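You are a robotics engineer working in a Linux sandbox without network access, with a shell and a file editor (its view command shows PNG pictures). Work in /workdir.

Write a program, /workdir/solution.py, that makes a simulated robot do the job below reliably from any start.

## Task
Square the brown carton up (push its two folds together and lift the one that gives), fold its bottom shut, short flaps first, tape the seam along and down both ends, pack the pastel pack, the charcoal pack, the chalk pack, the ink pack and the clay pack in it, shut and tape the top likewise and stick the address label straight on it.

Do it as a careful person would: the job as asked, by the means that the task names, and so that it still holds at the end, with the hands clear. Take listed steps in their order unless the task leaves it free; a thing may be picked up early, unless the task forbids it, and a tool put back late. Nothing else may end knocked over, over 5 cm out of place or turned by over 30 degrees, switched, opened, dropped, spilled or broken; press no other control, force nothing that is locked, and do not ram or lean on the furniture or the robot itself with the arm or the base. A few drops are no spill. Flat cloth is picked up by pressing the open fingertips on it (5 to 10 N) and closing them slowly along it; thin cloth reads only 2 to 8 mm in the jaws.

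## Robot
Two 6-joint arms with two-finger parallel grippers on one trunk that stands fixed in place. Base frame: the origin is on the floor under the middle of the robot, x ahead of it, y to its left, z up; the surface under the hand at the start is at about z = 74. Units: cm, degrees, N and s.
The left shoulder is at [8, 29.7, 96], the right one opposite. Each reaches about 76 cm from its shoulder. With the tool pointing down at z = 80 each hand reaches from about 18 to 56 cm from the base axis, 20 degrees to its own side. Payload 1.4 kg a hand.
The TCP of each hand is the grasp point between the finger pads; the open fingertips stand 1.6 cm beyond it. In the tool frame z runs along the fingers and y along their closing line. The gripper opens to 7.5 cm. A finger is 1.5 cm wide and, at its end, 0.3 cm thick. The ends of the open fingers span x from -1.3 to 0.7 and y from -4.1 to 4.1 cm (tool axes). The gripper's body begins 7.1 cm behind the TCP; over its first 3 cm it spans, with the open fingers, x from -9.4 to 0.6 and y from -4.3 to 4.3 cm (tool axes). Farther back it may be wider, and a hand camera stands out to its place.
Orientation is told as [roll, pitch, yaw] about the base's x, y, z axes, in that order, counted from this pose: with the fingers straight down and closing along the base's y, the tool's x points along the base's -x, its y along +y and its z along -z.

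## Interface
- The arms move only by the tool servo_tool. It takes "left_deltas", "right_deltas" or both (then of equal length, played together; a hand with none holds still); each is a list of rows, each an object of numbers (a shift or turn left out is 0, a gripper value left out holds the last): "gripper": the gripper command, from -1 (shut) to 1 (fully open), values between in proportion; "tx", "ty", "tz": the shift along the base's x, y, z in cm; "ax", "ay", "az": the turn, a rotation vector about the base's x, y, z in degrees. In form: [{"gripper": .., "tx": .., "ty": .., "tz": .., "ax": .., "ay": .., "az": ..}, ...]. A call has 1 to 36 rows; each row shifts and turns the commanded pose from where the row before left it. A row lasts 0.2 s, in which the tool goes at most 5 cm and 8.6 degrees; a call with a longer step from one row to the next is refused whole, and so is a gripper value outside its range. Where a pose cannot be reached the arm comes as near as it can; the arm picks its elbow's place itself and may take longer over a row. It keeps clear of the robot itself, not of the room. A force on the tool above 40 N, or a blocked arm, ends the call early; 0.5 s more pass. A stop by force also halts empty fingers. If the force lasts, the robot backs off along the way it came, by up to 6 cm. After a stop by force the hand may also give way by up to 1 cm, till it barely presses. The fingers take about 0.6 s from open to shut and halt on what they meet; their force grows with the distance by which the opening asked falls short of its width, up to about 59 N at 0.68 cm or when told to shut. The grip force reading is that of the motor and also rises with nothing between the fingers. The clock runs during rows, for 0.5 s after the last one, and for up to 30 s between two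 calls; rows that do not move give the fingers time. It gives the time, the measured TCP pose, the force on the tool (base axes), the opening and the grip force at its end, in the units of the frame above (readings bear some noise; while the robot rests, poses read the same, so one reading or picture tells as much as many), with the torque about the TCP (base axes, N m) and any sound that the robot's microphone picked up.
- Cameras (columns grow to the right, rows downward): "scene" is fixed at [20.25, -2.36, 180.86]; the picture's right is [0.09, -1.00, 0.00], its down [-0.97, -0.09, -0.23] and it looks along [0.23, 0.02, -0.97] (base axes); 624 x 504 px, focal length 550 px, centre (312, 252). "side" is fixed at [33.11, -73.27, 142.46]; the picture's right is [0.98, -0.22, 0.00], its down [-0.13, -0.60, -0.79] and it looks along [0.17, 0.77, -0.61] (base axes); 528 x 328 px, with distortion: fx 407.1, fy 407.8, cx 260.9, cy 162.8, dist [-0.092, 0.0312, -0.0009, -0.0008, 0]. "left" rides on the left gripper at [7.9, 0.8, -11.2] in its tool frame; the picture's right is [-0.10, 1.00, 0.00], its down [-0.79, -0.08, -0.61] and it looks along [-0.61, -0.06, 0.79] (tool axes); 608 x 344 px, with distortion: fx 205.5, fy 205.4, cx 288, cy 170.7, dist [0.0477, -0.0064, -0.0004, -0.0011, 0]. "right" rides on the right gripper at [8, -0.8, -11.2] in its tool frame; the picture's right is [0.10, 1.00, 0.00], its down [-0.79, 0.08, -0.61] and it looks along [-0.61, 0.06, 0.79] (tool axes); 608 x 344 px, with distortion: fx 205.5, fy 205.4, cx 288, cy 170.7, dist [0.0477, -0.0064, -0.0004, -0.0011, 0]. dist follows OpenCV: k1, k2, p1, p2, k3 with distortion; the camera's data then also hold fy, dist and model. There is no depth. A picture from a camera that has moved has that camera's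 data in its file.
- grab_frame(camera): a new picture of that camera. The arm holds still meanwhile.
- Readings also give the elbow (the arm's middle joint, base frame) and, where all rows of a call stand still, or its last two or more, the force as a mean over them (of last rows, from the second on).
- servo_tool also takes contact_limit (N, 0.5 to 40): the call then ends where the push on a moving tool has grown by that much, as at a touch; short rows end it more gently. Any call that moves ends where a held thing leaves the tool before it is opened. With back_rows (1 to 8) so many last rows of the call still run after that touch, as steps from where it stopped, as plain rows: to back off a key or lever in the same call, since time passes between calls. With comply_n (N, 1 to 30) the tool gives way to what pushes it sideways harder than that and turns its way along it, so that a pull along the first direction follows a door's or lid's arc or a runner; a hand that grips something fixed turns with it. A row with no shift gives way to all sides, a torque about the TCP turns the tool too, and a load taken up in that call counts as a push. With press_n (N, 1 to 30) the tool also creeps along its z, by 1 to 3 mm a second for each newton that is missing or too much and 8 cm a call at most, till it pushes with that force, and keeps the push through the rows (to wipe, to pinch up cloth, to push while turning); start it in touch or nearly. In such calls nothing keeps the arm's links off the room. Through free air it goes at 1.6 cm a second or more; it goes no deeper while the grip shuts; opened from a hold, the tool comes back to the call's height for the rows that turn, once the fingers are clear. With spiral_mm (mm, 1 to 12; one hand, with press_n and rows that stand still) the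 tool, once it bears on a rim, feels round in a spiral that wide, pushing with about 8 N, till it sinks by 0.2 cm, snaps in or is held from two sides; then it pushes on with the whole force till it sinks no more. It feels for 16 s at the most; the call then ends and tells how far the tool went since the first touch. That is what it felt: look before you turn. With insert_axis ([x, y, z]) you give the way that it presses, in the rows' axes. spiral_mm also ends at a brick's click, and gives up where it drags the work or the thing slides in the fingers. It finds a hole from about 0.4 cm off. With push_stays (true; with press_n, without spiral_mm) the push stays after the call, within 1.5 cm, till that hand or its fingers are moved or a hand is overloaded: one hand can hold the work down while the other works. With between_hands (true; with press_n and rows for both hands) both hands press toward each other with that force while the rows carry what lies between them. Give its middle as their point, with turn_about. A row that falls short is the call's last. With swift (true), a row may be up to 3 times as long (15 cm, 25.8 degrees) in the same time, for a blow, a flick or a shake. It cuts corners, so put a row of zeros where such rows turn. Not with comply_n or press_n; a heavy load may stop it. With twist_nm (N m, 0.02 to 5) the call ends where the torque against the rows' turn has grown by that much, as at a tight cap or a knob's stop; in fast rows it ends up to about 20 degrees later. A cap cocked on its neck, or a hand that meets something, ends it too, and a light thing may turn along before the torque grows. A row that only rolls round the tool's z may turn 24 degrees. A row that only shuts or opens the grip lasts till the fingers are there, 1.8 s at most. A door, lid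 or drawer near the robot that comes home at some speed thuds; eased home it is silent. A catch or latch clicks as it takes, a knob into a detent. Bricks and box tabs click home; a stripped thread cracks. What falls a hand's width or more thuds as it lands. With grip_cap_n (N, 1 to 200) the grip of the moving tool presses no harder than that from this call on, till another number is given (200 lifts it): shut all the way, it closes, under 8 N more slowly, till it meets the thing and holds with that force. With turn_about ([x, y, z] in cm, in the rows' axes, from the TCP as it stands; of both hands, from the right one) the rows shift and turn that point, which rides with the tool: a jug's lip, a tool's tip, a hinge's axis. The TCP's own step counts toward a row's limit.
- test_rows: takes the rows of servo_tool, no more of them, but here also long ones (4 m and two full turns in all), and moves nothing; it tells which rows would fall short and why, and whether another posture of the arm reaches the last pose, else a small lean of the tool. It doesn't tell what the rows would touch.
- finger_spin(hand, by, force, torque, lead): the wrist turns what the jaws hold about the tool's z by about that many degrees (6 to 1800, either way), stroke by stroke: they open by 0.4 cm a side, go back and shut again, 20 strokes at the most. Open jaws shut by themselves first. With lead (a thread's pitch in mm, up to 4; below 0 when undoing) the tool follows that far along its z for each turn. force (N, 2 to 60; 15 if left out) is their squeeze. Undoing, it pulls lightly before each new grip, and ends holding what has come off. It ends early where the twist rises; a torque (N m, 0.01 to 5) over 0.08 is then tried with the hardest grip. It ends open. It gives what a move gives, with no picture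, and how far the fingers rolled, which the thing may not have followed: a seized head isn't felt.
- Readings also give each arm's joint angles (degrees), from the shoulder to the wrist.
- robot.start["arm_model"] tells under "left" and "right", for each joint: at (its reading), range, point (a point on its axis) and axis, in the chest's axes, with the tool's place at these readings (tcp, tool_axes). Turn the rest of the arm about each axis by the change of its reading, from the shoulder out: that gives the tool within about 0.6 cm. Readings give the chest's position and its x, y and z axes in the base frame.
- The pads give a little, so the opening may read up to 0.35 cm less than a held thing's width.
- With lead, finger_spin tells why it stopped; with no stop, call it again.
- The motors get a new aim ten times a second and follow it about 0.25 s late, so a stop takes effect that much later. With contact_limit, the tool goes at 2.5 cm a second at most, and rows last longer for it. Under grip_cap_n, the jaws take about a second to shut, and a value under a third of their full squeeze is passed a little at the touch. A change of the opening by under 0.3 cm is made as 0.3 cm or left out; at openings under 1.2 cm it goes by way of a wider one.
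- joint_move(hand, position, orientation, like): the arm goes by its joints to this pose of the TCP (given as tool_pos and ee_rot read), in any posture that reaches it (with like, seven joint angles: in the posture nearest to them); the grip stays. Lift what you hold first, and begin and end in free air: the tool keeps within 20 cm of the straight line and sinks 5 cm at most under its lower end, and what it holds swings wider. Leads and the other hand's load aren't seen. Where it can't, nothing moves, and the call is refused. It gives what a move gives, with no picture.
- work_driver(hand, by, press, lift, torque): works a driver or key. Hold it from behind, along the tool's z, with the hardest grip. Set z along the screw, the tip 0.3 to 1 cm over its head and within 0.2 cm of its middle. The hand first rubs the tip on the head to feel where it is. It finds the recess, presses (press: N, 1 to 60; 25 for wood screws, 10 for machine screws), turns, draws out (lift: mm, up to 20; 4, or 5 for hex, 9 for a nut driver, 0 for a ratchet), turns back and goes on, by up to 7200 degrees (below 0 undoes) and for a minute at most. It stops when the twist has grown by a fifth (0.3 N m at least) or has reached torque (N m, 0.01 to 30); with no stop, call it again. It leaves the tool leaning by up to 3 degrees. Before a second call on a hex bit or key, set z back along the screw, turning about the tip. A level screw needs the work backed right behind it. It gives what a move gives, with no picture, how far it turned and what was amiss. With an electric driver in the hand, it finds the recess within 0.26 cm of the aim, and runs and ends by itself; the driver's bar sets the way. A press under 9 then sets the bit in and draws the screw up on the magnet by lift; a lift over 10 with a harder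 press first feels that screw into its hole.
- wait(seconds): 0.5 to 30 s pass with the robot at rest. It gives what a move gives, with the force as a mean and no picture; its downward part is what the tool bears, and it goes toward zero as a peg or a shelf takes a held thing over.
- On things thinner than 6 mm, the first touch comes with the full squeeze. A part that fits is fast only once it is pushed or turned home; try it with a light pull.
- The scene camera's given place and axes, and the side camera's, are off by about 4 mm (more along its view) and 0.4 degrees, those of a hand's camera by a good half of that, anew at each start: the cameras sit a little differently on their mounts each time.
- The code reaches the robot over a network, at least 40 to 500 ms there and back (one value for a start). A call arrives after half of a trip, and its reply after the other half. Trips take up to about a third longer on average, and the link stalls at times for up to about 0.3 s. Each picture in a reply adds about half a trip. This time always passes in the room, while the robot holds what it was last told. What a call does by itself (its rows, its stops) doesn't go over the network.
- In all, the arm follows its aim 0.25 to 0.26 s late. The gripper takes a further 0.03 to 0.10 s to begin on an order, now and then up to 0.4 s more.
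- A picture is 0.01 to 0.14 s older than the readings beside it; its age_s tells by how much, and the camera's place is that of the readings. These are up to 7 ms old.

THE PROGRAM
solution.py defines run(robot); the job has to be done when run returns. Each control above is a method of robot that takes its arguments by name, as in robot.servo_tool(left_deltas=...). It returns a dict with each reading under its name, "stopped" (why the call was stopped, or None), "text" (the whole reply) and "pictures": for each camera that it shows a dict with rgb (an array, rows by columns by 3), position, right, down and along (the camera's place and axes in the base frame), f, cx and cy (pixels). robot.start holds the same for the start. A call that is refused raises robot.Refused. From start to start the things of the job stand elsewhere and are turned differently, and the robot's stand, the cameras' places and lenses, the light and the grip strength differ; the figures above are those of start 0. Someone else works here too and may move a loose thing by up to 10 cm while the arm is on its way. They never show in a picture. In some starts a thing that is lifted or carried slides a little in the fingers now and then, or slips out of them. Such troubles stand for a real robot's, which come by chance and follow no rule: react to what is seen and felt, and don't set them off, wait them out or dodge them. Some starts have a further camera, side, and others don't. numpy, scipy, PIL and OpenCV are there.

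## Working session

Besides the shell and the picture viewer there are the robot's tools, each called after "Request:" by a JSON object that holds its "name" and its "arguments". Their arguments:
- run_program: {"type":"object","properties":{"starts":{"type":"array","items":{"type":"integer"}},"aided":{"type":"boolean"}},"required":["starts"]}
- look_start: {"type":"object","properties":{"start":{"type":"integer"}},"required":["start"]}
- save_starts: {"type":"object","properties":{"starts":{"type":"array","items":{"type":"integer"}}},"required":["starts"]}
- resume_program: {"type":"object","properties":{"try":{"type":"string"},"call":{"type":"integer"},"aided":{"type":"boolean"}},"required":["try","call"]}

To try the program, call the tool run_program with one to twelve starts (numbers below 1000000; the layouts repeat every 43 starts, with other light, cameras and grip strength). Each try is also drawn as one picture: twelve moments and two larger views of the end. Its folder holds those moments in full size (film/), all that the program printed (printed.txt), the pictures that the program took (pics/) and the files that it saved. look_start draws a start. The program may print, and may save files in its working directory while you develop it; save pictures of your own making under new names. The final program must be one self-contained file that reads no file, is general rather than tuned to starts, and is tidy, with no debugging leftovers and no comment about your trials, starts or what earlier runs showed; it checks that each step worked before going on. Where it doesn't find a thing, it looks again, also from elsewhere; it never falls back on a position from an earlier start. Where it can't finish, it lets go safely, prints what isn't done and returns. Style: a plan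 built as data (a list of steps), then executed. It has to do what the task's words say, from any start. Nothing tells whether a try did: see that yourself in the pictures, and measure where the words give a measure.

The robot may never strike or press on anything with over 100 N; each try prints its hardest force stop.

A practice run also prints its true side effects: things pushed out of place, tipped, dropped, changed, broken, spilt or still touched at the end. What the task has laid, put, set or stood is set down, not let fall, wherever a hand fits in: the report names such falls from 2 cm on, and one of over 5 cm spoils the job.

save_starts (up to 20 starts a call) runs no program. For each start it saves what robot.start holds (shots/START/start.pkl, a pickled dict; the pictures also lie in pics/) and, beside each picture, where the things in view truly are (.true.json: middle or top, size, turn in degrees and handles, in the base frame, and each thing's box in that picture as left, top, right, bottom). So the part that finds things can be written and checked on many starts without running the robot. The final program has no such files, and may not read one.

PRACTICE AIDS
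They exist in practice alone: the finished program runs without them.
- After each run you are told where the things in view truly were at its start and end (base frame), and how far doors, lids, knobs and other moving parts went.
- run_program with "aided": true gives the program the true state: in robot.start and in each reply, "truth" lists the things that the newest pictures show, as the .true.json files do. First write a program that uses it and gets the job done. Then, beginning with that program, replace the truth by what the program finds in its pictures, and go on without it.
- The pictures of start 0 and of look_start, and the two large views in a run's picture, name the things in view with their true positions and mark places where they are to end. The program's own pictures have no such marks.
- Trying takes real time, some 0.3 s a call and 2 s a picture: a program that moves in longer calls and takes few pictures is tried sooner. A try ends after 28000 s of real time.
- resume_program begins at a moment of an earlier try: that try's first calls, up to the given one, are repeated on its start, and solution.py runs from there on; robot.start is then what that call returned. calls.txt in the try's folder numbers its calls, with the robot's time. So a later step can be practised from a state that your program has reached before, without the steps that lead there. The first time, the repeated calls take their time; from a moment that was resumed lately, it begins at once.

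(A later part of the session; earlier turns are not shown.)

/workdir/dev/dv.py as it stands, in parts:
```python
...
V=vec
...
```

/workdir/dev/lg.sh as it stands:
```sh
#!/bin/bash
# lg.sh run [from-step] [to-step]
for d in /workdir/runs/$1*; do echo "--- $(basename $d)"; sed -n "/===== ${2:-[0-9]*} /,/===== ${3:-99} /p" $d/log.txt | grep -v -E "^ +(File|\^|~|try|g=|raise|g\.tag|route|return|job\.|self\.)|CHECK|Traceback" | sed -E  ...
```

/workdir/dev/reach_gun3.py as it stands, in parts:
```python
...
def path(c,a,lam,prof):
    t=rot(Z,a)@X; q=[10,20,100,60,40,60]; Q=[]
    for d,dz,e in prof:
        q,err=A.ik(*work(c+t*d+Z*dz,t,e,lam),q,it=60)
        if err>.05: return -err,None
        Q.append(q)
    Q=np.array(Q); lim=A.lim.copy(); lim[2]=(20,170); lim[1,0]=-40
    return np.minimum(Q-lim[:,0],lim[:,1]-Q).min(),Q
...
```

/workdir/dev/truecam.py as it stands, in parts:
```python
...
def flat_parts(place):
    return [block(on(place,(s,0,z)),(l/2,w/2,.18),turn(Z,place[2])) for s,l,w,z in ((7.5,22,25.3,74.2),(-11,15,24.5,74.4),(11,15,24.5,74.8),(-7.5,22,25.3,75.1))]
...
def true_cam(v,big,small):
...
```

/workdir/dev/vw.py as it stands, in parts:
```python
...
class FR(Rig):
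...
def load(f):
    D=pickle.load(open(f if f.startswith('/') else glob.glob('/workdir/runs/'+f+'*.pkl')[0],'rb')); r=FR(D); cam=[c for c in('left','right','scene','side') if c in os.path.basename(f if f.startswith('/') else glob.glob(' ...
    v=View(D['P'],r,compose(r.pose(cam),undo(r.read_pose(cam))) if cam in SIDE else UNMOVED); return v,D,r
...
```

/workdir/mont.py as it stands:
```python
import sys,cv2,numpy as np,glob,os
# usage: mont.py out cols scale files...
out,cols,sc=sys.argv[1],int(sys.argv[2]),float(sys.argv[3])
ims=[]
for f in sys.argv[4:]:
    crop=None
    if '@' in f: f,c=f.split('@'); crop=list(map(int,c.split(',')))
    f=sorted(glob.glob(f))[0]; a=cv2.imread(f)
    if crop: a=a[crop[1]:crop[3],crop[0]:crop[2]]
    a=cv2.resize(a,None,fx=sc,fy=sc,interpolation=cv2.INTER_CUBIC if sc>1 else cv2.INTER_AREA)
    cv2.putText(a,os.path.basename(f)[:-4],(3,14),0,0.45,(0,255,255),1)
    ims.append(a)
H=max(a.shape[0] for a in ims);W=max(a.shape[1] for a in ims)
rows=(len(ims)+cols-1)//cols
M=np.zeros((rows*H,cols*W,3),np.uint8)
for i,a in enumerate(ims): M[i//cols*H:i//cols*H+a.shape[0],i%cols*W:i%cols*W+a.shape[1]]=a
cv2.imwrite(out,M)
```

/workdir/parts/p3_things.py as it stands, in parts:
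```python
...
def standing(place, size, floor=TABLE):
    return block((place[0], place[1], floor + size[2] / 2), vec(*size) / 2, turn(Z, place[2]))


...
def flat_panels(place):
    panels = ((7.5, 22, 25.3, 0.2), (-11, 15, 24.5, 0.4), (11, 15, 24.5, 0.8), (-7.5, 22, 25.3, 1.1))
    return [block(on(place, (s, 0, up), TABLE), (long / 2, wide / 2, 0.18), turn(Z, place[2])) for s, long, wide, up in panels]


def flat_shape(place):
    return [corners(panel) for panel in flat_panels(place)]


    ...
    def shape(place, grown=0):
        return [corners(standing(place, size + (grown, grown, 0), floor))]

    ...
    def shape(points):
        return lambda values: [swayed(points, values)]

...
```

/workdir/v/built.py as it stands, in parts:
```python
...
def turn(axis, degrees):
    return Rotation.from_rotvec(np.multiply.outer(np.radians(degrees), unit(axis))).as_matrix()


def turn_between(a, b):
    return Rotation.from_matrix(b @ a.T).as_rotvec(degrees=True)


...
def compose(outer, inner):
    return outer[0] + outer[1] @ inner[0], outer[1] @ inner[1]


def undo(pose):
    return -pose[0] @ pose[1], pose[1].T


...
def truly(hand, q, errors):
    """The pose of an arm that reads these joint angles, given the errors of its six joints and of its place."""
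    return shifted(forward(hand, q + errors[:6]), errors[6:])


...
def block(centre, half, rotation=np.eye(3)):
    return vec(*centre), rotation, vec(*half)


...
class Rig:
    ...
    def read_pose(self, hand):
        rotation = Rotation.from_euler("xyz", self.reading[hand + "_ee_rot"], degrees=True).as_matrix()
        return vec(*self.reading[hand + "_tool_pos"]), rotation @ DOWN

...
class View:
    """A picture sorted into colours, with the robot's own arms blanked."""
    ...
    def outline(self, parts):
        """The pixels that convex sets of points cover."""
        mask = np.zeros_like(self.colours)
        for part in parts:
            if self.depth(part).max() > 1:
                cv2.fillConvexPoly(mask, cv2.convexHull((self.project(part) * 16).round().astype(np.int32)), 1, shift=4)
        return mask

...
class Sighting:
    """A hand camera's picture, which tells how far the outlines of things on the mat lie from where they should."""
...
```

```bash
cd /workdir; W=220 dev/lg.sh 118_start7 0 3; W=220 dev/lg.sh 118_start2 5 6; W=220 dev/lg.sh 118_start30 0 6; grep -h "errors" runs/118_start*/log.txt
```

```text
--- 118_start7
===== 0 look round
 !! [1] ["left hand out of reach, approached as far as the arm can: row 7 (row 7: the arm would meet the robot's body; short by 0.4 cm and 1.0 degrees)"]
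TROUBLE [1] Failed survey:214 > park:62 > travel:272 > play:188
Could not look round: the move was stopped: out of reach
 !! [4] ['left hand out of reach, approached as far as the arm can: row 3 (row 3: joint 4 at its end (1 is at the shoulder); short by 1.4 cm and 6.0 degrees)']
===== 0 look round
[9 t16] seek flat [38.6 -1.7 85.4] err [-0. 0.3 -0.6]
[9 t16] seek label [62.7 -21.2 -2.8] err [-0.3 0.4 -0.8]
[9 t16] seek gun [32.9 -28.5 1.6] err None
[9 t16] seek pastel [33.3 24.3 161.5] err [0.4 0.3 -0.5]
[9 t16] seek charcoal [49.5 25. 274.4] err [0.4 0.5 -0.6]
[9 t16] seek chalk [62.5 28.8 83.6] err [0.2 0.1 -0.4]
[9 t16] seek ink [41.7 36.1 61.3] err [0.3 0.3 0.3]
[9 t16] seek clay [61.6 14.8 64.7] err [0.1 0.1 -0.3]
[9 t16] work [40.5 0. ] 22.8 
===== 1 learn where the left hand is
[26 t54] errors [-0.4 -0.5 -0.8 -1.9 -0.9 1.3 -0.7 -0.3 0. ] 31.3 
[27 t54] seek flat [38.5 -1.6 84.7] err [-0.1 0.4 -1.3]
TROUBLE [27] Failed calibrate:196
Could not learn where the left hand is: the left hand's pictures do not agree with the scene camera's
===== 1 learn where the left hand is
[46 t93] errors [-0.5 -0.6 -0.6 -1.6 -1. 1.2 -0.5 -0.3 -0. ] 33.5 
[47 t93] seek flat [38.5 -1.7 85.2] err [-0. 0.3 -0.8]
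TROUBLE [47] Failed calibrate:196
the left hand's pictures do not agree with the scene camera's
--- 118_start2
===== 5 square the carton up
[65 t110] seek flat [35.2 -0.5 93.2] err [-0.7 -0.2 -0.8]
[68 t117] seek flat [35.3 -0.7 93.6] err [-0.7 -0.4 -0.4]
[70 t123] touch 0.0 11.5 [[34.2 19.3 74.3], [36.4 -20.6 73.8]] [-0.2 2.9 8.5] [-0.9 -1.3 6.8] 
[72 t127] height 0.1 
[77 t134] gaps 17 [37. 37.3 37.1 37. 35.9] | c [35.8 0.8 79.8] yaw 93 shear 30 
[84 t146] straddled 0.2 | c [36.7 -0.4 75. ] yaw nan shear 5 
[86 t149] height 0.0 
[91 t157] gaps 17 [36.8 36.3 36.1 35.9 35.7] | c [36.2 -0.6 80.3] yaw nan shear 34 
[93 t158] opening 50 [-0.3 -1.9 -0.1] | c [37.2 -1. 82.8] yaw nan shear 51 
[95 t160] opening 65 [-0.5 -3.7 -0.5] | c [38.3 0.8 84.2] yaw nan shear 62 
[97 t162] opening 80 [-1.2 -5.8 -0.6] | c [39.7 3.2 84.8] yaw nan shear 67 
[99 t164] opening 88 [-1.2 -5.8 -0.7] | c [39.6 1.8 85.5] yaw nan shear 76 
[103 t172] leant [-0.7 2.1 15. ] | c [42.4 0.5 78.2] yaw nan shear 25 
[106 t195] bent [-1.6 -0.4 7.9] | c [42.4 0.5 78.2] yaw nan shear 25 
TROUBLE [107] Failed square:180 > set_creases:168
Could not square the carton up: the carton got away while its creases were bent
===== 5 square the carton up
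[112 t207] seek flat [42.7 -1. 89.5] err [6.2 -0.6 -2.5]
[115 t215] seek flat [42.7 -1. 89.5] err [6.2 -0.6 -2.5]
[117 t220] touch 0.0 11.5 [[43.4 19. 74.3], [43.1 -20.9 73.8]] [1.3 3.6 7.6] [0.8 -0.7 6.1] 
[119 t224] height 0.1 
[121 t227] gaps 8 [35.7 29.9] | c [42.2 3.2 81.4] yaw 92 shear 40 
[126 t234] seek flat [42.5 2.2 88.2] err [0.3 0.8 -1.8]
[129 t237] seek flat [42.4 1. 90.2] err [0.3 -1.3 0.2]
[131 t244] touch 0.0 11.5 [[42.6 21.3 74.3], [43. -18.8 73.8]] [0.7 4.6 9.1] [-0.8 1.1 4.7] 
[141 t256] height 0.1 
[143 t259] gaps 8 [35.5 30.1] | c [41.4 5.2 81.5] yaw 92 shear 40 
[148 t266] seek flat [41.9 4.6 89.7] err [0.3 0.9 -1.3]
[151 t269] seek flat [41.7 3.4 91. ] err [0.1 -1.1 -1. ]
[153 t275] touch 1.0 11.3 [[42.5 23.8 74.3], [43.2 -16.4 73.8]] [1.4 4.9 8. ] [-0.1 1.3 6.1] 
[161 t285] height 0.1 
[163 t288] gaps 8 [35.4 29.2] | c [41.3 7.7 81.8] yaw 95 shear 41 
TROUBLE [167] Failed square:185
Could not square the carton up: neither fold gave
===== 5 square the carton up
[173 t307] seek flat [41.7 5.6 90. ] err [0.1 -1.1 -1. ]
[176 t315] seek flat [41.7 5.8 91. ] err [0.2 -0.9 -0. ]
[178 t320] touch 2.5 10.5 [[44.2 25.9 74.3], [45. -13.9 73.8]] [1.4 3.6 8.5] [0.5 0.3 5.9] 
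[180 t324] height 0.4 
[182 t327] gaps 8 [34.4 27.7] | c [41.4 9.6 81.6] yaw 90 shear 41 
[187 t334] seek flat [41.8 8.7 88. ] err [0.3 0.9 -2. ]
[190 t339] seek flat [41.6 4.1 86.6] err [0.1 -1.1 -0.4]
[193 t344] seek flat [41.6 4.1 86.6] err [0.1 -1.1 -0.4]
[195 t350] touch 0.0 11.5 [[43.1 24.1 74.3], [40.9 -15.7 73.8]] [-1.4 0.5 7. ] [0.6 1.1 7. ] 
[205 t363] height -0.1 
[207 t366] gaps 8 [35.5 28.9] | c [41.8 8.6 81.8] yaw 92 shear 41 
[212 t374] seek flat [41.9 7.2 86.5] err [0.4 0.8 -1.5]
[215 t377] seek flat [41.9 6.1 86.8] err [0.4 -1. -1.2]
[217 t382] touch 2.0 11.2 [[45.4 26.2 74.4], [42.9 -13.8 73.8]] [1.3 2.8 5.2] [-1.4 1.6 5. ] 
[226 t394] height -0.2 
[228 t397] gaps 8 [35.3 28.3] | c [42. 9.5 81.4] yaw 91 shear 40 
TROUBLE [232] Failed square:185
neither fold gave
--- 118_start22
===== 5 square the carton up
[66 t108] seek flat [35.8 -1.7 89.4] err [0.3 0.3 -0.6]
[69 t116] seek flat [35.8 -1.8 89.6] err [0.3 0.2 -0.4]
[71 t122] touch 0.0 11.5 [[36.1 18.2 73.8], [35.8 -21.6 73.6]] [1.2 1.8 5.2] [1.5 -1.6 5.2] 
[73 t125] height 0.1 
[78 t132] gaps 17 [36.9 36.9 36.8 36.6 35.2] | c [35.3 -1.3 80.2] yaw 91 shear 32 
[85 t144] straddled 0.2 | c [36. -2.6 75.2] yaw 90 shear 6 
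[87 t148] height 0.0 
[90 t152] gaps 11 [36.8 35.8 35.6] | c [36. -2.6 80.4] yaw 91 shear 35 
[92 t155] opening 50 [-0.1 -1.4 -0.2] | c [36.8 -2.8 83.2] yaw 91 shear 53 
[94 t156] opening 65 [-0.5 -2.9 -0.5] | c [37.9 -0.2 84.8] yaw 91 shear 66 
[96 t158] opening 80 [-1. -4.5 -0.7] | c [39.2 2.4 85.4] yaw 91 shear 74 
[98 t160] opening 88 [-0.5 -3.5 -0.7] | c [39.6 1.8 86. ] yaw 92 
[102 t168] leant [-0.1 0.7 16.9] | c [38.3 -4.7 82.1] yaw 90 shear 135 
[105 t191] bent [-0.6 -2. 10.5] | c [37.8 -3.5 79.6] yaw 89 shear 135 
[107 t195] seek tube [38.7 -10.2 90. 87.7] err [0.2 -0.1 -0. ] 
===== 6 stand it bottom up
--- 118_start30
===== 0 look round
[3 t5] seek flat [40.7 -1.5 89.4] err [0.2 0.5 -0.6]
[3 t5] seek label [64.9 -20.6 0.4] err [0.4 0.4 0.4]
[3 t5] seek gun [33.3 -31.2 2.3] err [0.2 0.4 0.3]
[3 t5] seek pastel [60.5 5.9 239.7] err [0.7 0.6 -0.3]
[3 t5] seek charcoal [28.5 29.1 262.7] err [0.3 0.9 -1.3]
[3 t5] seek chalk [44.2 21.6 169.9] err [0.4 0.7 -1.1]
[3 t5] seek ink [38.4 39.1 45.4] err [0.2 0.8 -0.6]
[3 t5] seek clay [59.2 18.7 3.3] err [0.3 0.6 -1.7]
[3 t5] work [40.5 0. ] 22.8 
===== 1 learn where the left hand is
[20 t37] errors [-0.1 0.1 0.2 0.9 -0.3 -0.9 0.8 0.7 0. ] 80.6 
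[21 t37] seek flat [40.8 -1.5 89.8] err [0.3 0.5 -0.2]
===== 2 learn where the right hand is
[38 t68] errors [-0. -0.2 0. -2.7 -1.5 -4.8 -0.7 0.1 -0.1] 86.8 
[39 t68] seek flat [40.7 -1.5 89.4] err [0.2 0.5 -0.6]
===== 3 clear the work place
[41 t73] seek near pastel [60.5 6. 238.4] err [0.7 0.7 -1.6]
[44 t78] drag pastel [60.5 5.9 239.7] [3.3 6.1 0. ] 20.0 [16.2 -18.9 -127.3] 
[49 t83] dragged pastel [62. 9.3 78.3] | [63.3 11.4 75.2] yaw 241 tilt 0
[50 t83] seek near pastel [63.9 12. 241.7] err [0.6 0.6 0.7]
===== 4 lay the gun ready
[50 t83] gun place [30. -42. 39.] 1.6 1.6 
[51 t83] seek gun [33.3 -31.2 2.3] err [0.2 0.4 0.3]
[53 t88] seek gun [33.4 -31.3 2.9] err [0.3 0.3 0.9]
[58 t94] gun taken 2.2 | c [40.5 -2. 74.6] yaw 90 shear 2 
[60 t96] lifted | handle [-0.7 -0.3 0.3] centre-handle [9.3 1.7 -0.3]
===== 5 square the carton up
[66 t105] seek flat [40.8 -1.5 90. ] err [0.3 0.5 -0. ]
[69 t115] seek flat [40.8 -1.6 90. ] err [0.3 0.4 -0. ]
[71 t120] touch -3.5 8.2 [[37.3 18. 75. ], [37.4 -21.5 73.8]] [-1.5 1.5 9.3] [0.6 0. 7.4] 
[73 t123] height 0.3 
[75 t126] gaps 8 [33.2 28.5] | c [41.5 3.5 74.6] yaw 87 shear 2 
[80 t133] seek flat [41.8 4. 87.1] err [0.4 0.5 0.1]
[83 t136] seek flat [41.8 3.9 87.3] err [0.4 0.4 0.3]
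[85 t142] touch -3.5 7.7 [[39.6 23.8 76.3], [37.6 -15.7 73.8]] [-0.9 4.4 15.8] [0.1 0.1 6.6] 
TROUBLE [85] Failed square:174 > reach_folds:45
Could not square the carton up: a fingertip found no room beside its fold
===== 5 square the carton up
[91 t153] seek flat [41.8 4. 87.1] err [0.3 0.5 0.1]
[94 t160] seek flat [41.8 3.9 87.3] err [0.3 0.4 0.3]
[96 t165] touch -3.5 7.7 [[40.1 23.8 76.5], [37.9 -15.6 73.8]] [0. 7.6 19.5] [1. 0.6 5.9] 
TROUBLE [96] Failed square:174 > reach_folds:45
Could not square the carton up: a fingertip found no room beside its fold
===== 5 square the carton up
[102 t176] seek flat [41.8 3.4 87.2] err [0.3 0.5 0.2]
[105 t184] seek flat [41.8 3.3 87.5] err [0.3 0.4 0.5]
[107 t189] touch -3.0 6.7 [[40.3 23.2 76.5], [38.1 -16.4 73.8]] [-0.1 5.9 19.2] [1.4 0.9 6.9] 
TROUBLE [107] Failed square:174 > reach_folds:45
a fingertip found no room beside its fold
[20 t45] errors [ 1.  -0.5 -0.  -1.9  1.9 -1.9 -1.2  0.2 -0.2] 79.1 
[38 t83] errors [-0.3 -0.1  0.4  1.3  1.6  0.4 -0.3  0.6 -0.1] 81.4 
[20 t44] errors [-0.6  0.5  0.9  2.6 -1.5 -1.5  1.9  0.2  0. ] 84.2 
[38 t83] errors [ 0.3  0.1 -0.3 -5.   0.2 -1.1 -1.8  0.2 -0.1] 87.3 
[20 t38] errors [-0.2  0.3  0.4  0.7 -0.3 -1.5  0.6  0.6  0.2] 81.6 
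[38 t71] errors [-0.2  0.4  0.6  2.8 -0.2  0.7  1.4  0.8  0.2] 86.1 
[20 t40] errors [ 1.   0.  -0.2  0.4  2.8 -4.3 -0.6 -0.9  0.3] 88.4 
[38 t73] errors [-0.6  0.4  1.   3.5  0.3  1.8  1.3 -0.6  0.1] 87.1 
[20 t38] errors [0.6 0.6 0.9 4.3 0.4 3.9 2.5 0.9 0.2] 67.9 
[38 t70] errors [-0.  -0.2  0.6  0.8  2.5 -1.6  0.7  1.1 -0.3] 81.4 
[20 t46] errors [ 0.6 -0.4  0.8  2.5 -0.  -2.5  1.7 -0.2 -0.1] 78.6 
[38 t85] errors [-1.1 -0.2  0.8 -0.1 -1.3  0.6  0.8 -0.6 -0.5] 71.5 
[20 t37] errors [-0.1  0.1  0.2  0.9 -0.3 -0.9  0.8  0.7  0. ] 80.6 
[38 t68] errors [-0.  -0.2  0.  -2.7 -1.5 -4.8 -0.7  0.1 -0.1] 86.8 
[26 t54] errors [-0.4 -0.5 -0.8 -1.9 -0.9  1.3 -0.7 -0.3  0. ] 31.3 
[46 t93] errors [-0.5 -0.6 -0.6 -1.6 -1.   1.2 -0.5 -0.3 -0. ] 33.5 
```

```bash
cd /workdir; ls runs/118_start7 | head -40; ls runs/118_start30 | sed -n 1,80p | grep png | tr '\n' ' '; cat dev/vw.py
```

```text
calls.txt
ck_00.pkl
film
film.png
log.txt
p001_s00_scene.pkl
p001_s00_scene.png
p002_s01_left.pkl
p002_s01_left.png
p003_s01_left.pkl
p003_s01_left.png
p004_s01_left.pkl
p004_s01_left.png
p005_s01_left.pkl
p005_s01_left.png
p006_s01_left.pkl
p006_s01_left.png
p007_s01_left.pkl
p007_s01_left.png
p008_s01_left.pkl
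p008_s01_left.png
p009_s01_left.pkl
p009_s01_left.png
p010_s01_scene.pkl
p010_s01_scene.png
p011_s01_left.pkl
p011_s01_left.png
p012_s01_left.pkl
p012_s01_left.png
p013_s01_left.pkl
p013_s01_left.png
p014_s01_left.pkl
p014_s01_left.png
p015_s01_left.pkl
p015_s01_left.png
p016_s01_left.pkl
p016_s01_left.png
p017_s01_left.pkl
p017_s01_left.png
p018_s01_left.pkl
film.png p001_s00_scene.png p002_s01_left.png p003_s01_left.png p004_s01_left.png p005_s01_left.png p006_s01_left.png p007_s01_left.png p008_s01_left.png p009_s01_left.png p010_s01_scene.png p011_s02_right.png p012_s02_right.png p013_s02_right.png p014_s02_right.png p015_s02_right.png p016_s02_right.png p017_s02_right.png p018_s02_right.png p019_s02_scene.png p020_s03_left.png p021_s03_left.png p022_s04_scene.png p023_s04_right.png p024_s05_scene.png p025_s05_scene.png p026_s05_scene.png p027_s05_scene.png p028_s05_scene.png p029_s05_scene.png p030_s05_scene.png p031_s05_scene.png """views of saved pictures"""
from dv import *
import dv
class FR(Rig):
    def __init__(s,D): s.reading=D['r']; s.errors=D['errors']; s.load=dict.fromkeys(SIDE,NO_LOAD)
def load(f):
    D=pickle.load(open(f if f.startswith('/') else glob.glob('/workdir/runs/'+f+'*.pkl')[0],'rb')); r=FR(D); cam=[c for c in('left','right','scene','side') if c in os.path.basename(f if f.startswith('/') else glob.glob('/workdir/runs/'+f+'*.pkl')[0]).split('_')[-1]][0]
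    v=View(D['P'],r,compose(r.pose(cam),undo(r.read_pose(cam))) if cam in SIDE else UNMOVED); return v,D,r
def tc(D):
    T={t['name']:t for t in D['truth']}; g=type('G',(),{'truth':T}); c,yaw,sh,fl=true_carton(g,T); return V(*c[:2],yaw,sh) if c is not None else None
```

```bash
cd /workdir/dev; export OMP_NUM_THREADS=1; cat > cmap.py <<'E'
from vw import *
PAL=np.array([(120,170,220),(128,128,128),(140,90,40),(255,140,0),(255,255,0),(255,0,0),(0,200,0),(0,0,255),(30,30,30),(255,255,255),(255,0,255)],np.uint8)
ims=[]
for f in sys.argv[2:]:
    v,D,r=load(f); im=v.rgb.copy()
    if 'flat' in D['places']:
        m=v.outline(flat_shape(D['places']['flat'])); c,_=cv2.findContours(m,cv2.RETR_LIST,cv2.CHAIN_APPROX_NONE); cv2.drawContours(im,c,-1,(255,0,0),1)
    ims.append(np.hstack([im,PAL[v.colours]]))
W=max(i.shape[1] for i in ims)
cv2.imwrite(sys.argv[1],np.vstack([np.pad(i,((0,0),(0,W-i.shape[1]),(0,0))) for i in ims])[:,:,::-1])
E
python3 cmap.py ../v/m.png 118_start7/p003 118_start7/p006 118_start7/p009; cd ..; python3 mont.py v/n.png 3 1.6 runs/118_start30/p024_s05_scene.png@150,100,450,400 runs/118_start30/p025_s05_scene.png@150,100,450,400 runs/118_start30/p026_s05_scene.png@150,100,450,400
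```

```text
(no output)
```

View /workdir/v/m.png

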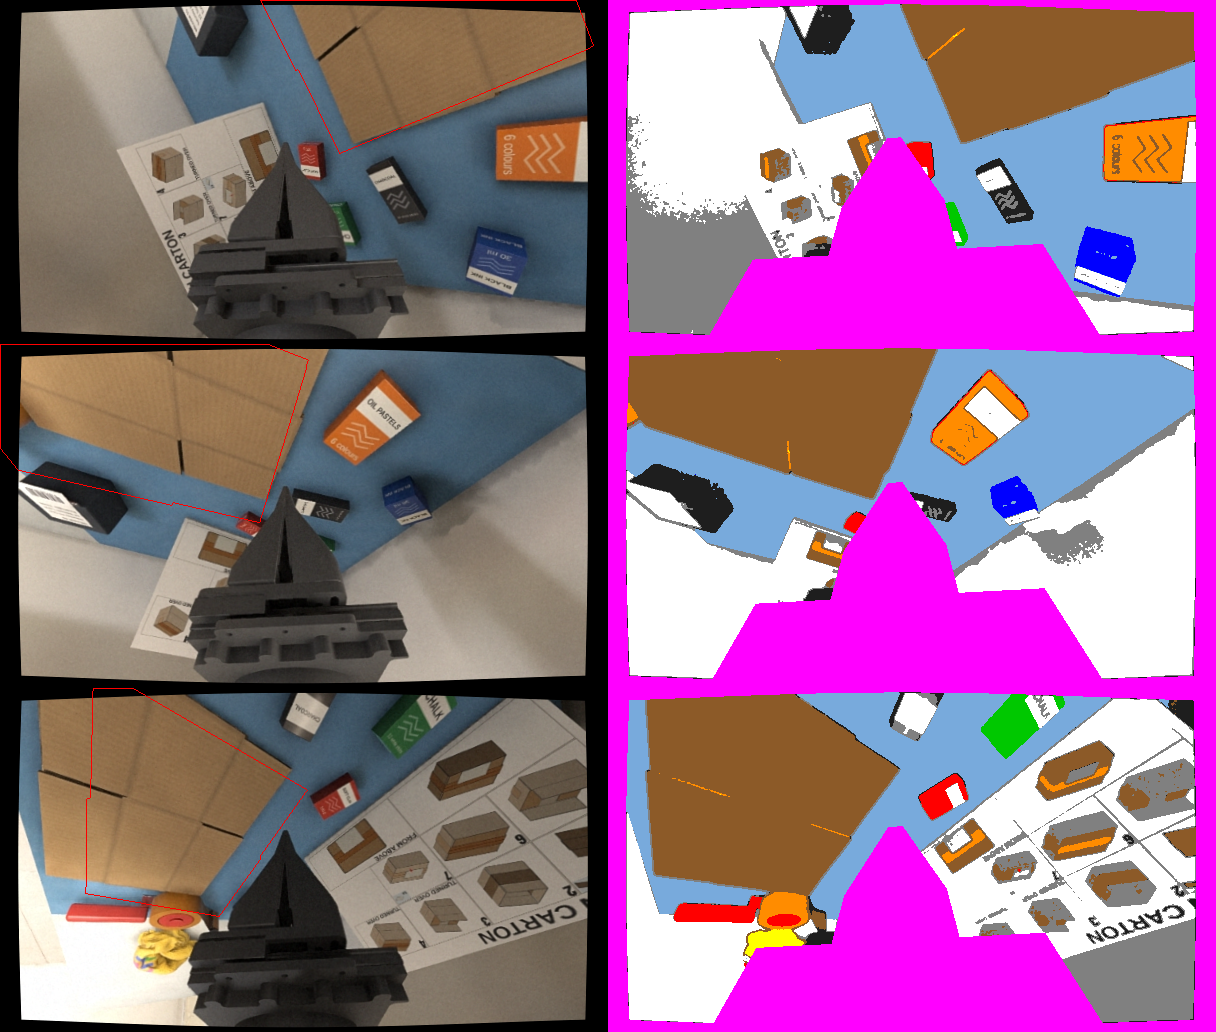

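View /workdir/v/n.png

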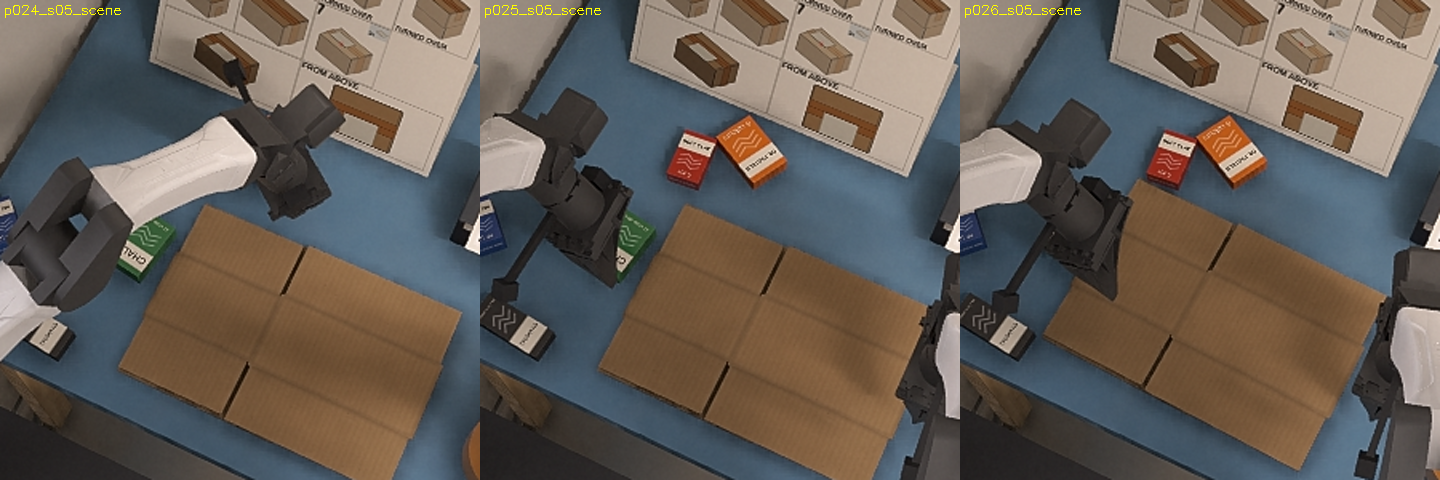

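```bash
cd /workdir/dev; export OMP_NUM_THREADS=1; cat > caltest.py <<'E'
from vw import *
import dv
def sight(run,hand):
    S=[]
    fs=sorted(glob.glob('/workdir/runs/%s/p*_s0%d_%s.pkl'%(run,1+(hand=='right'),hand)))[:8]
    for f in fs:
        D=pickle.load(open(f,'rb')); r=FR(D); r.errors=dict(r.errors); r.errors[hand]=np.zeros(9)
        S.append(Sighting(hand,r.read_pose(hand),View(D['P'],r)))
    return S,D['places']
def fit2(sightings, flat, packs, scales):
    spread = np.r_[LASTING_ERRORS, np.tile(PASSING_ERRORS, len(sightings))]
    values, pick = np.zeros(len(spread)), np.eye(len(spread)).reshape(-1, 9, len(spread))
    for scale in scales:
        normal, pull, fitting = np.diag(spread ** -2), -values / spread ** 2, []
        for each, mix in zip(sightings, pick[0] + pick[1:]):
            misses, slopes = each.misses(flat + packs * int(scale < 6), mix @ values)
            weighted = (slopes @ mix).T / (1 + (misses / scale) ** 2) ** 2 / (2 * min(scale,CAP)) ** 2
            normal, pull = normal + weighted @ slopes @ mix, pull - weighted @ misses
            fitting += list(abs(misses) < 2)
        values += np.linalg.solve(normal, pull)
    return values[:9], sum(fitting) / max(len(fitting), 200)
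if __name__=='__main__':
  for run in sys.argv[1:]:
    for hand in SIDE:
        try: S,pl=sight(run,hand)
        except Exception as e: continue
        flat=flat_panels(pl['flat']); packs=[standing(pl[n],PACKS[n][1]) for n in PACKS]
        for CAP,sc in ((99,np.geomspace(12,1,16)),(99,np.geomspace(40,1,24)),(10,np.geomspace(40,1,24))):
            t=time.time(); e,f=fit2(S,flat,packs,sc); print(run,hand,CAP,len(sc),e.round(1),round(f,2),round(time.time()-t,1))
E
python3 caltest.py 118_start7 118_start3 118_start22
```

```text
118_start7 left 99 16 [-0.4 -0.5 -0.8 -1.9 -0.9  1.3 -0.7 -0.3  0. ] 0.31 0.5
118_start7 left 99 24 [ 0.2 -0.9 -0.6 -6.5 -0.3  3.8 -2.7  1.1 -0.5] 0.81 0.8
118_start7 left 10 24 [ 0.4 -0.7 -0.3 -7.1 -0.   4.  -2.7  1.1 -0.4] 0.85 0.8
118_start3 left 99 16 [ 0.6 -0.4  0.8  2.5 -0.  -2.5  1.7 -0.2 -0.1] 0.79 0.5
118_start3 left 99 24 [ 0.6 -0.5  0.8  2.6 -0.  -2.5  1.7 -0.2 -0.2] 0.79 0.8
118_start3 left 10 24 [ 0.6 -0.4  0.8  2.5  0.  -2.5  1.7 -0.2 -0.1] 0.79 0.8
118_start3 right 99 16 [-1.1 -0.2  0.8 -0.1 -1.3  0.6  0.8 -0.6 -0.5] 0.71 0.5
118_start3 right 99 24 [-1.2 -0.4  0.6  0.3 -1.2  0.5  0.7 -0.4 -0.7] 0.72 0.8
118_start3 right 10 24 [-1.1 -0.2  0.8 -0.  -1.3  0.5  0.8 -0.6 -0.5] 0.71 0.8
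118_start22 left 99 16 [0.6 0.6 0.9 4.3 0.4 3.9 2.5 0.9 0.2] 0.68 0.5
118_start22 left 99 24 [0.5 0.7 0.8 4.3 0.4 3.9 2.5 0.9 0.3] 0.69 0.7
118_start22 left 10 24 [0.6 0.5 0.9 4.2 0.4 4.  2.5 1.  0.2] 0.66 0.7
118_start22 right 99 16 [-0.  -0.2  0.6  0.8  2.5 -1.6  0.7  1.1 -0.3] 0.81 0.5
118_start22 right 99 24 [ 0.  -0.2  0.7  0.8  2.5 -1.6  0.7  1.1 -0.2] 0.81 0.7
118_start22 right 10 24 [-0.  -0.2  0.6  0.8  2.5 -1.6  0.7  1.1 -0.2] 0.82 0.7
```

```bash
cd /workdir/dev; cat truecam.py; cat calfit.py | head -60; ls -t *.py | head -40 | tr '\n' ' '
```

```text
"""true hand-camera pose from silhouettes of the true things"""
from dv import *
from scipy.ndimage import map_coordinates, distance_transform_edt
def flat_parts(place):
    return [block(on(place,(s,0,z)),(l/2,w/2,.18),turn(Z,place[2])) for s,l,w,z in ((7.5,22,25.3,74.2),(-11,15,24.5,74.4),(11,15,24.5,74.8),(-7.5,22,25.3,75.1))]
def edge_points(solid,step=1.2):
    C=corners(solid)
    return np.vstack([np.linspace(C[i],C[j],int(norm(C[i]-C[j])/step)+2)[1:-1] for i in range(8) for j in range(i) if i^j in(1,2,4)])
class R_:
    def __init__(s,r): s.reading=r
    pose=Rig.read_pose; width=Rig.width
def prep(d):
    v=View(d['P'],R_(d['r'])); hid=v.colours==HIDDEN; mat=v.colours==0
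    mat=cv2.morphologyEx(cv2.morphologyEx(mat.astype(np.uint8),cv2.MORPH_OPEN,np.ones((3,3))),cv2.MORPH_CLOSE,np.ones((3,3)))>0
    dh,idx=distance_transform_edt(hid,return_indices=True); mat=mat[tuple(idx)]
    v.sd=cv2.GaussianBlur(np.where(mat,distance_transform_edt(mat)-.5,.5-distance_transform_edt(~mat)),(0,0),1); v.free=distance_transform_edt(~np.pad(hid,1,constant_values=True))[1:-1,1:-1]
    return v
def moved(v,P,x):
    return v.origin+(P-v.origin-x[:3])@Rotation.from_rotvec(x[3:],degrees=True).as_matrix()
def samp(im,px): return map_coordinates(im,px.T[::-1],order=1,mode='nearest')
def true_cam(v,big,small):
    x=np.zeros(6)
    for S,sc,cut in ((big,8,60),(big,4,25),(big+small,2,10),(big+small,1,4),(big+small,.5,2.5)):
        P=np.vstack([edge_points(s) for s in S]); m=v.outline([moved(v,corners(s),x) for s in S if v.depth(moved(v,corners(s),x)).min()>1]); inside=distance_transform_edt(m)
        px=v.project(moved(v,P,x)); ok=(samp(inside,px)<1.1)&(samp(v.free,px)>3)&(abs(samp(v.sd,px))<cut)&(v.depth(moved(v,P,x))>3)&(px>0).all(1)&(px<(607,343)).all(1); P=P[ok]
        if len(P)<15: return x,9,0,np.eye(6)*99
        f=least_squares(lambda x:np.r_[samp(v.sd,v.project(moved(v,P,x))),x[:3]*sc,x[3:]*sc*.1],x,loss='soft_l1',f_scale=sc,diff_step=None,x_scale=1); x=f.x
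    v.P=v.project(moved(v,P,x))
    return x,np.sqrt(np.mean(f.fun[:-6]**2)),len(P),np.linalg.inv(f.jac.T@f.jac)*2
def load(run):
    fn='/workdir/runs/%s/truecam.pkl'%run
    if os.path.exists(fn): return pickle.load(open(fn,'rb'))
    out=[]; T={}; fs=sorted(glob.glob('/workdir/runs/%s/p[0-9]*.pkl'%run))
    for f in fs: T.update({t['name']:t for t in pickle.load(open(f,'rb'))['truth']})
    yaw=T['brown carton inside']['yaw']%180; c=(V(*T['brown carton back wall']['centre'])+7.5*turn(Z,yaw)@X); big=flat_parts(V(c[0],c[1],yaw))
    small=[block(t['centre'],V(*t['size'])/2,turn(Z,t['yaw'])) for k,t in T.items() if k.endswith('pack')]
    for f in fs:
        if '_cal_' not in f and '_s01_l' not in f and '_s01_r' not in f: continue
        d=pickle.load(open(f,'rb')); h=f[:-4].split('_')[-1]; view=prep(d); v,rms,n,cov=true_cam(view,big,small)
        p,R=R_(d['r']).pose(h)
        if n:
            im=view.rgb[:,:,::-1].copy()
            for q in view.P: cv2.circle(im,tuple(q.round().astype(int).tolist()),1,(0,0,255),-1)
            cv2.imwrite(f[:-4]+'_fit.png',im)
        out.append(dict(h=h,v=v,rms=rms,n=n,cov=cov,pose=(p,R),cam=V(*d['P']['position']),q=inverse(h,p,R)[0],aim=d['aim'][h],f=f))
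    pickle.dump(out,open(fn,'wb')); return out
if __name__=='__main__':
    for s in load(sys.argv[1]):
        D=Rotation.from_rotvec(s['v'][3:],degrees=True).as_matrix(); tip=s['pose'][0]+s['pose'][1]@TIP
        e=s['cam']+s['v'][:3]+D@(tip-s['cam'])-tip
        print(s['h'][0],'n%d rms%.1f sd%.1f'%(s['n'],s['rms'],np.sqrt(np.trace(s['cov'][3:,3:]))),'q',s['q'].round().astype(int),'tip',e.round(1),'rot',s['v'][3:].round(1),'tool',(s['v'][3:]@s['pose'][1]).round(1))
from truecam import *
def grav(h,q):
    # gravity torque per joint (Nm), rough masses
    def U(q):
        p,R,(sh,el,wr,root)=forward(h,q); return 9.81*.01*(1.2*(sh[2]+el[2])/2+.4*el[2]+.6*(el[2]+wr[2])/2+.35*wr[2]+.35*root[2]+.7*(p+R@V(-3,0,-10))[2])
    return np.array([(U(q+.01*e)-U(q))/np.radians(.01) for e in np.eye(6)])
def pred(s,dq,mount):
    p0,R0,_=forward(s['h'],s['q']); p,R,_=forward(s['h'],s['q']+dq); c=(s['cam']-p0)@R0
    return np.r_[p+R@(c+mount[:3])-s['cam'],turn_between(R0,R@Rotation.from_rotvec(mount[3:],degrees=True).as_matrix())]
def tiperr(s,v):
    D=Rotation.from_rotvec(v[3:],degrees=True).as_matrix(); tip=s['pose'][0]+s['pose'][1]@TIP
    return s['cam']+v[:3]+D@(tip-s['cam'])-tip
for run in sys.argv[1:]:
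  S=load(run)
  for h in SIDE:
    ss=[s for s in S if s['h']==h and s['n']>50]
    for s in ss: s['g']=grav(h,s['q']); s['L']=np.linalg.cholesky(np.linalg.inv(s['cov']+np.diag([.01]*3+[.01]*3))).T; s['lag']=inverse(h,*s['aim'])[0]-s['q']
    for name,feat in (('const',lambda s:0*s['g']),('grav',lambda s:s['g']),('sign',lambda s:np.tanh(s['g']*20)),('lag',lambda s:np.tanh(s['lag']*3))):
        def res(x): return np.concatenate([s['L']@(pred(s,x[:6]+x[12:]*feat(s),x[6:12])-s['v']) for s in ss]+[x[:6]/3,x[6:9]/.2,x[9:12]/.25,x[12:]/3])
        f=least_squares(res,np.zeros(18),loss='soft_l1'); x=f.x
        e=np.array([tiperr(s,pred(s,x[:6]+x[12:]*feat(s),x[6:12]))-tiperr(s,s['v']) for s in ss]); r=np.array([(pred(s,x[:6]+x[12:]*feat(s),x[6:12])-s['v'])[3:] for s in ss])
        print(run[4:],h[0],name,'cost %.0f/%d'%(f.cost,len(ss)),'dq',x[:6].round(1),'k',x[12:].round(1) if name!='const' else x[6:12].round(1),'tip',e.std(0).round(2),'rot',r.std(0).round(1))
caltest.py cmap.py body3.py body2.py body.py build.py dv.py e.py tapechk.py gunfit.py vw.py packstat2.py packstat.py t1.py bendsim.py bendtune.py t2.py e1.py mock2.py x_long.py scan_long.py t_x.py ed1.py t_cal3.py calfit3.py calfit2.py truecam.py t_cal2.py t_cal.py lookopt.py calfit.py ed.py tmp.py scanw.py mklay.py t_find.py showcol.py t_mock1.py mock.py t_grasp.py 
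```

```bash
cd /workdir/dev; export OMP_NUM_THREADS=1; cat > calfit4.py <<'E'
from truecam import *
import caltest, vw
caltest.CAP=10
def gather(run):
    fn='/workdir/runs/%s/truecam4.pkl'%run
    if os.path.exists(fn): return pickle.load(open(fn,'rb'))
    T={}; out=[]
    for f in sorted(glob.glob('/workdir/runs/%s/p0[01]*.pkl'%run))[:19]: T.update({t['name']:t for t in pickle.load(open(f,'rb'))['truth']})
    yaw=T['brown carton inside']['yaw']%180; c=(V(*T['brown carton back wall']['centre'])+7.5*turn(Z,yaw)@X); big=flat_parts(V(c[0],c[1],yaw))
    small=[block(t['centre'],V(*t['size'])/2,turn(Z,t['yaw'])) for k,t in T.items() if k.endswith('pack')]
    for h in SIDE:
        try: S,pl=caltest.sight(run,h)
        except Exception: continue
        e,_=caltest.fit2(S,flat_panels(pl['flat']),[standing(pl[n],PACKS[n][1]) for n in PACKS],np.geomspace(40,1,24))
        for s in S:
            v=s.view; v.origin,v.axes=compose(truly(h,s.q,e),s.mount); v.sd,v.free=s.inside,s.free
            x,rms,n,cov=true_cam(v,big,small)
            if n>50: out.append(dict(h=h,q=s.q,mount=s.mount,cam=(v.origin+x[:3],Rotation.from_rotvec(x[3:],degrees=True).as_matrix()@v.axes),cov=cov,e=e))
    pickle.dump(out,open(fn,'wb')); return out
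def RV(v): return Rotation.from_rotvec(v,degrees=True).as_matrix()
def model(s,x,kind):
    p,R=truly(s['h'],s['q'],x[:9])
    if kind=='tool': R=R@RV(x[15:18])
    return p,R
def camof(s,x,kind):
    return compose(model(s,x,kind),(s['mount'][0]+x[9:12],s['mount'][1]@RV(x[12:15])))
def tip(s,cam): return compose(cam,undo(s['mount']))[0]+compose(cam,undo(s['mount']))[1]@TIP
if __name__=='__main__':
  for run in sys.argv[1:]:
    S=gather(run)
    for h in SIDE:
        ss=[s for s in S if s['h']==h]
        if not ss: continue
        for s in ss: s['L']=np.linalg.cholesky(np.linalg.inv(s['cov']+np.diag([.04]*3+[.1]*3))).T
        print(run,h,len(ss),'cal',ss[0]['e'].round(1),'tip err of cal',np.mean([truly(h,s['q'],s['e'])[0]+truly(h,s['q'],s['e'])[1]@TIP-tip(s,s['cam']) for s in ss],0).round(1))
        for kind,sp in (('joints',[5]*6+[.01]*3),('place',[5]*6+[3]*3),('tool',[5]*6+[.01]*3)):
            sp=V(*sp,.2,.2,.2,.25,.25,.25,5,5,5)
            def res(x):
                r=[]
                for s in ss:
                    c=camof(s,x,kind); r.append(s['L']@np.r_[c[0]-s['cam'][0],turn_between(s['cam'][1],c[1])])
                return np.concatenate(r+[x/sp])
            f=least_squares(res,np.zeros(18),loss='soft_l1'); x=f.x
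            e=np.array([tip(s,camof(s,x,kind))-tip(s,s['cam']) for s in ss])
            print('    %-6s cost %4.0f'%(kind,f.cost),x[:6].round(1),x[6:9].round(1) if kind=='place' else x[15:].round(1) if kind=='tool' else '','tip sd',e.std(0).round(2))
E
python3 calfit4.py 118_start7 118_start22 118_start3 118_start11 118_start2
```

```text
118_start7 left 8 cal [ 0.4 -0.7 -0.3 -7.1 -0.   4.  -2.7  1.1 -0.4] tip err of cal [-0.1  0.2 -0.1]
    joints cost   37 [  1.   -4.5   8.2 -11.8  -0.2   5.2]  tip sd [0.65 0.41 0.45]
    place  cost   14 [ 0.2 -0.7  2.2 -9.8 -0.3  4.3] [-2.9  0.6  0.6] tip sd [0.75 0.51 0.31]
    tool   cost   35 [  0.9  -4.6   8.2 -11.9  -0.5   3.8] [-0.7  0.1 -1.4] tip sd [0.64 0.4  0.46]
118_start22 left 8 cal [0.6 0.5 0.9 4.2 0.4 4.  2.5 1.  0.2] tip err of cal [0.3 0.4 0.3]
    joints cost   36 [-1.3  1.4 -2.9  6.1 -0.   2.5]  tip sd [0.31 0.4  0.27]
    place  cost   10 [ 0.9 -1.3  2.9  3.7 -0.2  4.9] [ 2.8  0.6 -0.3] tip sd [0.29 0.18 0.13]
    tool   cost   35 [-1.3  1.6 -3.   6.3 -0.2  0.2] [-0.4 -0.2 -2.4] tip sd [0.32 0.41 0.28]
118_start22 right 6 cal [-0.  -0.2  0.6  0.8  2.5 -1.6  0.7  1.1 -0.2] tip err of cal [-0.   0.1  0. ]
    joints cost   11 [ 0.6  1.8 -1.9  1.6  2.6 -1.4]  tip sd [0.28 0.22 0.22]
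    place  cost    7 [ 0.8  0.3  1.3  0.1  2.5 -1.1] [1.  0.4 0.2] tip sd [0.31 0.07 0.23]
    tool   cost   10 [ 0.5  1.8 -1.9  1.6  2.4  1. ] [ 0.4  0.1 -2.5] tip sd [0.26 0.23 0.21]
118_start3 left 8 cal [ 0.6 -0.4  0.8  2.5  0.  -2.5  1.7 -0.2 -0.1] tip err of cal [ 0.5 -0.6  0.3]
    joints cost   18 [-0.7  1.1 -1.4  3.  -0.4 -3.4]  tip sd [0.24 0.34 0.21]
    place  cost    8 [ 0.  -1.5  2.2  2.3 -0.4 -2.7] [ 1.6 -0.2 -0.5] tip sd [0.12 0.17 0.18]
    tool   cost   18 [-0.7  1.1 -1.3  2.9 -0.5 -4.3] [-0.2  0.3 -0.9] tip sd [0.24 0.34 0.21]
118_start3 right 5 cal [-1.1 -0.2  0.8 -0.  -1.3  0.5  0.8 -0.6 -0.5] tip err of cal [ 0.4 -0.9 -0.1]
    joints cost    8 [-0.9  0.5  0.1  0.7 -1.   0.4]  tip sd [0.32 0.15 0.44]
    place  cost    5 [-0.6 -1.   1.2  1.1 -1.1  0.7] [ 1.   0.2 -0.8] tip sd [0.34 0.15 0.39]
    tool   cost    7 [-0.9  0.7 -0.2  0.9 -1.   1.8] [-0.1 -0.4 -1.4] tip sd [0.32 0.17 0.42]
118_start11 left 8 cal [-0.6  0.5  0.8  2.7 -1.4 -1.5  1.9  0.2 -0. ] tip err of cal [0.2 0.1 0.1]
    joints cost   35 [-1.6  1.2 -2.4  4.4 -1.6 -2.7]  tip sd [0.59 0.37 0.39]
    place  cost   14 [ 0.2 -1.5  2.8  2.3 -1.7 -0.7] [ 2.4  0.4 -0.3] tip sd [0.46 0.14 0.29]
    tool   cost   35 [-1.6  1.1 -2.2  4.3 -1.7 -2.8] [-0.2  0.1 -0.1] tip sd [0.58 0.36 0.37]
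118_start11 right 7 cal [ 0.3  0.1 -0.3 -5.   0.2 -1.1 -1.9  0.2 -0.1] tip err of cal [ 0.6  0.3 -0.1]
    joints cost   26 [ 1.3 -2.2  5.1 -7.9  0.   0.2]  tip sd [0.53 0.51 0.37]
    place  cost   10 [-0.   1.   0.5 -6.8 -0.  -1. ] [-2.4 -0.1  0.8] tip sd [0.37 0.23 0.4 ]
    tool   cost   24 [ 1.2 -2.3  5.1 -7.9 -0.3  1. ] [ 0.7 -0.2 -0.9] tip sd [0.54 0.53 0.36]
118_start2 left 8 cal [ 1.   0.  -0.2  0.4  2.8 -4.3 -0.6 -0.9  0.3] tip err of cal [-0.5 -0.6  0.1]
    joints cost   13 [ 1.3 -0.1 -0.2  0.4  2.8 -3.5]  tip sd [0.37 0.3  0.2 ]
    place  cost   11 [ 0.6 -0.2  1.6 -1.2  2.8 -4.2] [ 0.1 -0.6  0.6] tip sd [0.3  0.3  0.18]
    tool   cost   12 [ 1.2 -0.2  0.   0.3  2.7 -2. ] [-0.3  0.2  1.6] tip sd [0.34 0.3  0.22]
118_start2 right 5 cal [-0.6  0.4  0.9  3.5  0.3  1.9  1.3 -0.6  0.2] tip err of cal [-0.5 -0.7 -0.3]
    joints cost   17 [-1.7  2.6 -3.4  5.9  0.2  0.9]  tip sd [0.35 0.39 0.86]
    place  cost    7 [-0.2  0.6  0.8  3.8  0.2  2.4] [ 2.  -0.3  0.2] tip sd [0.43 0.18 0.6 ]
    tool   cost   16 [-1.7  2.5 -3.5  6.   0.1  2.8] [ 0.4 -0.5 -1.9] tip sd [0.33 0.38 0.78]
```

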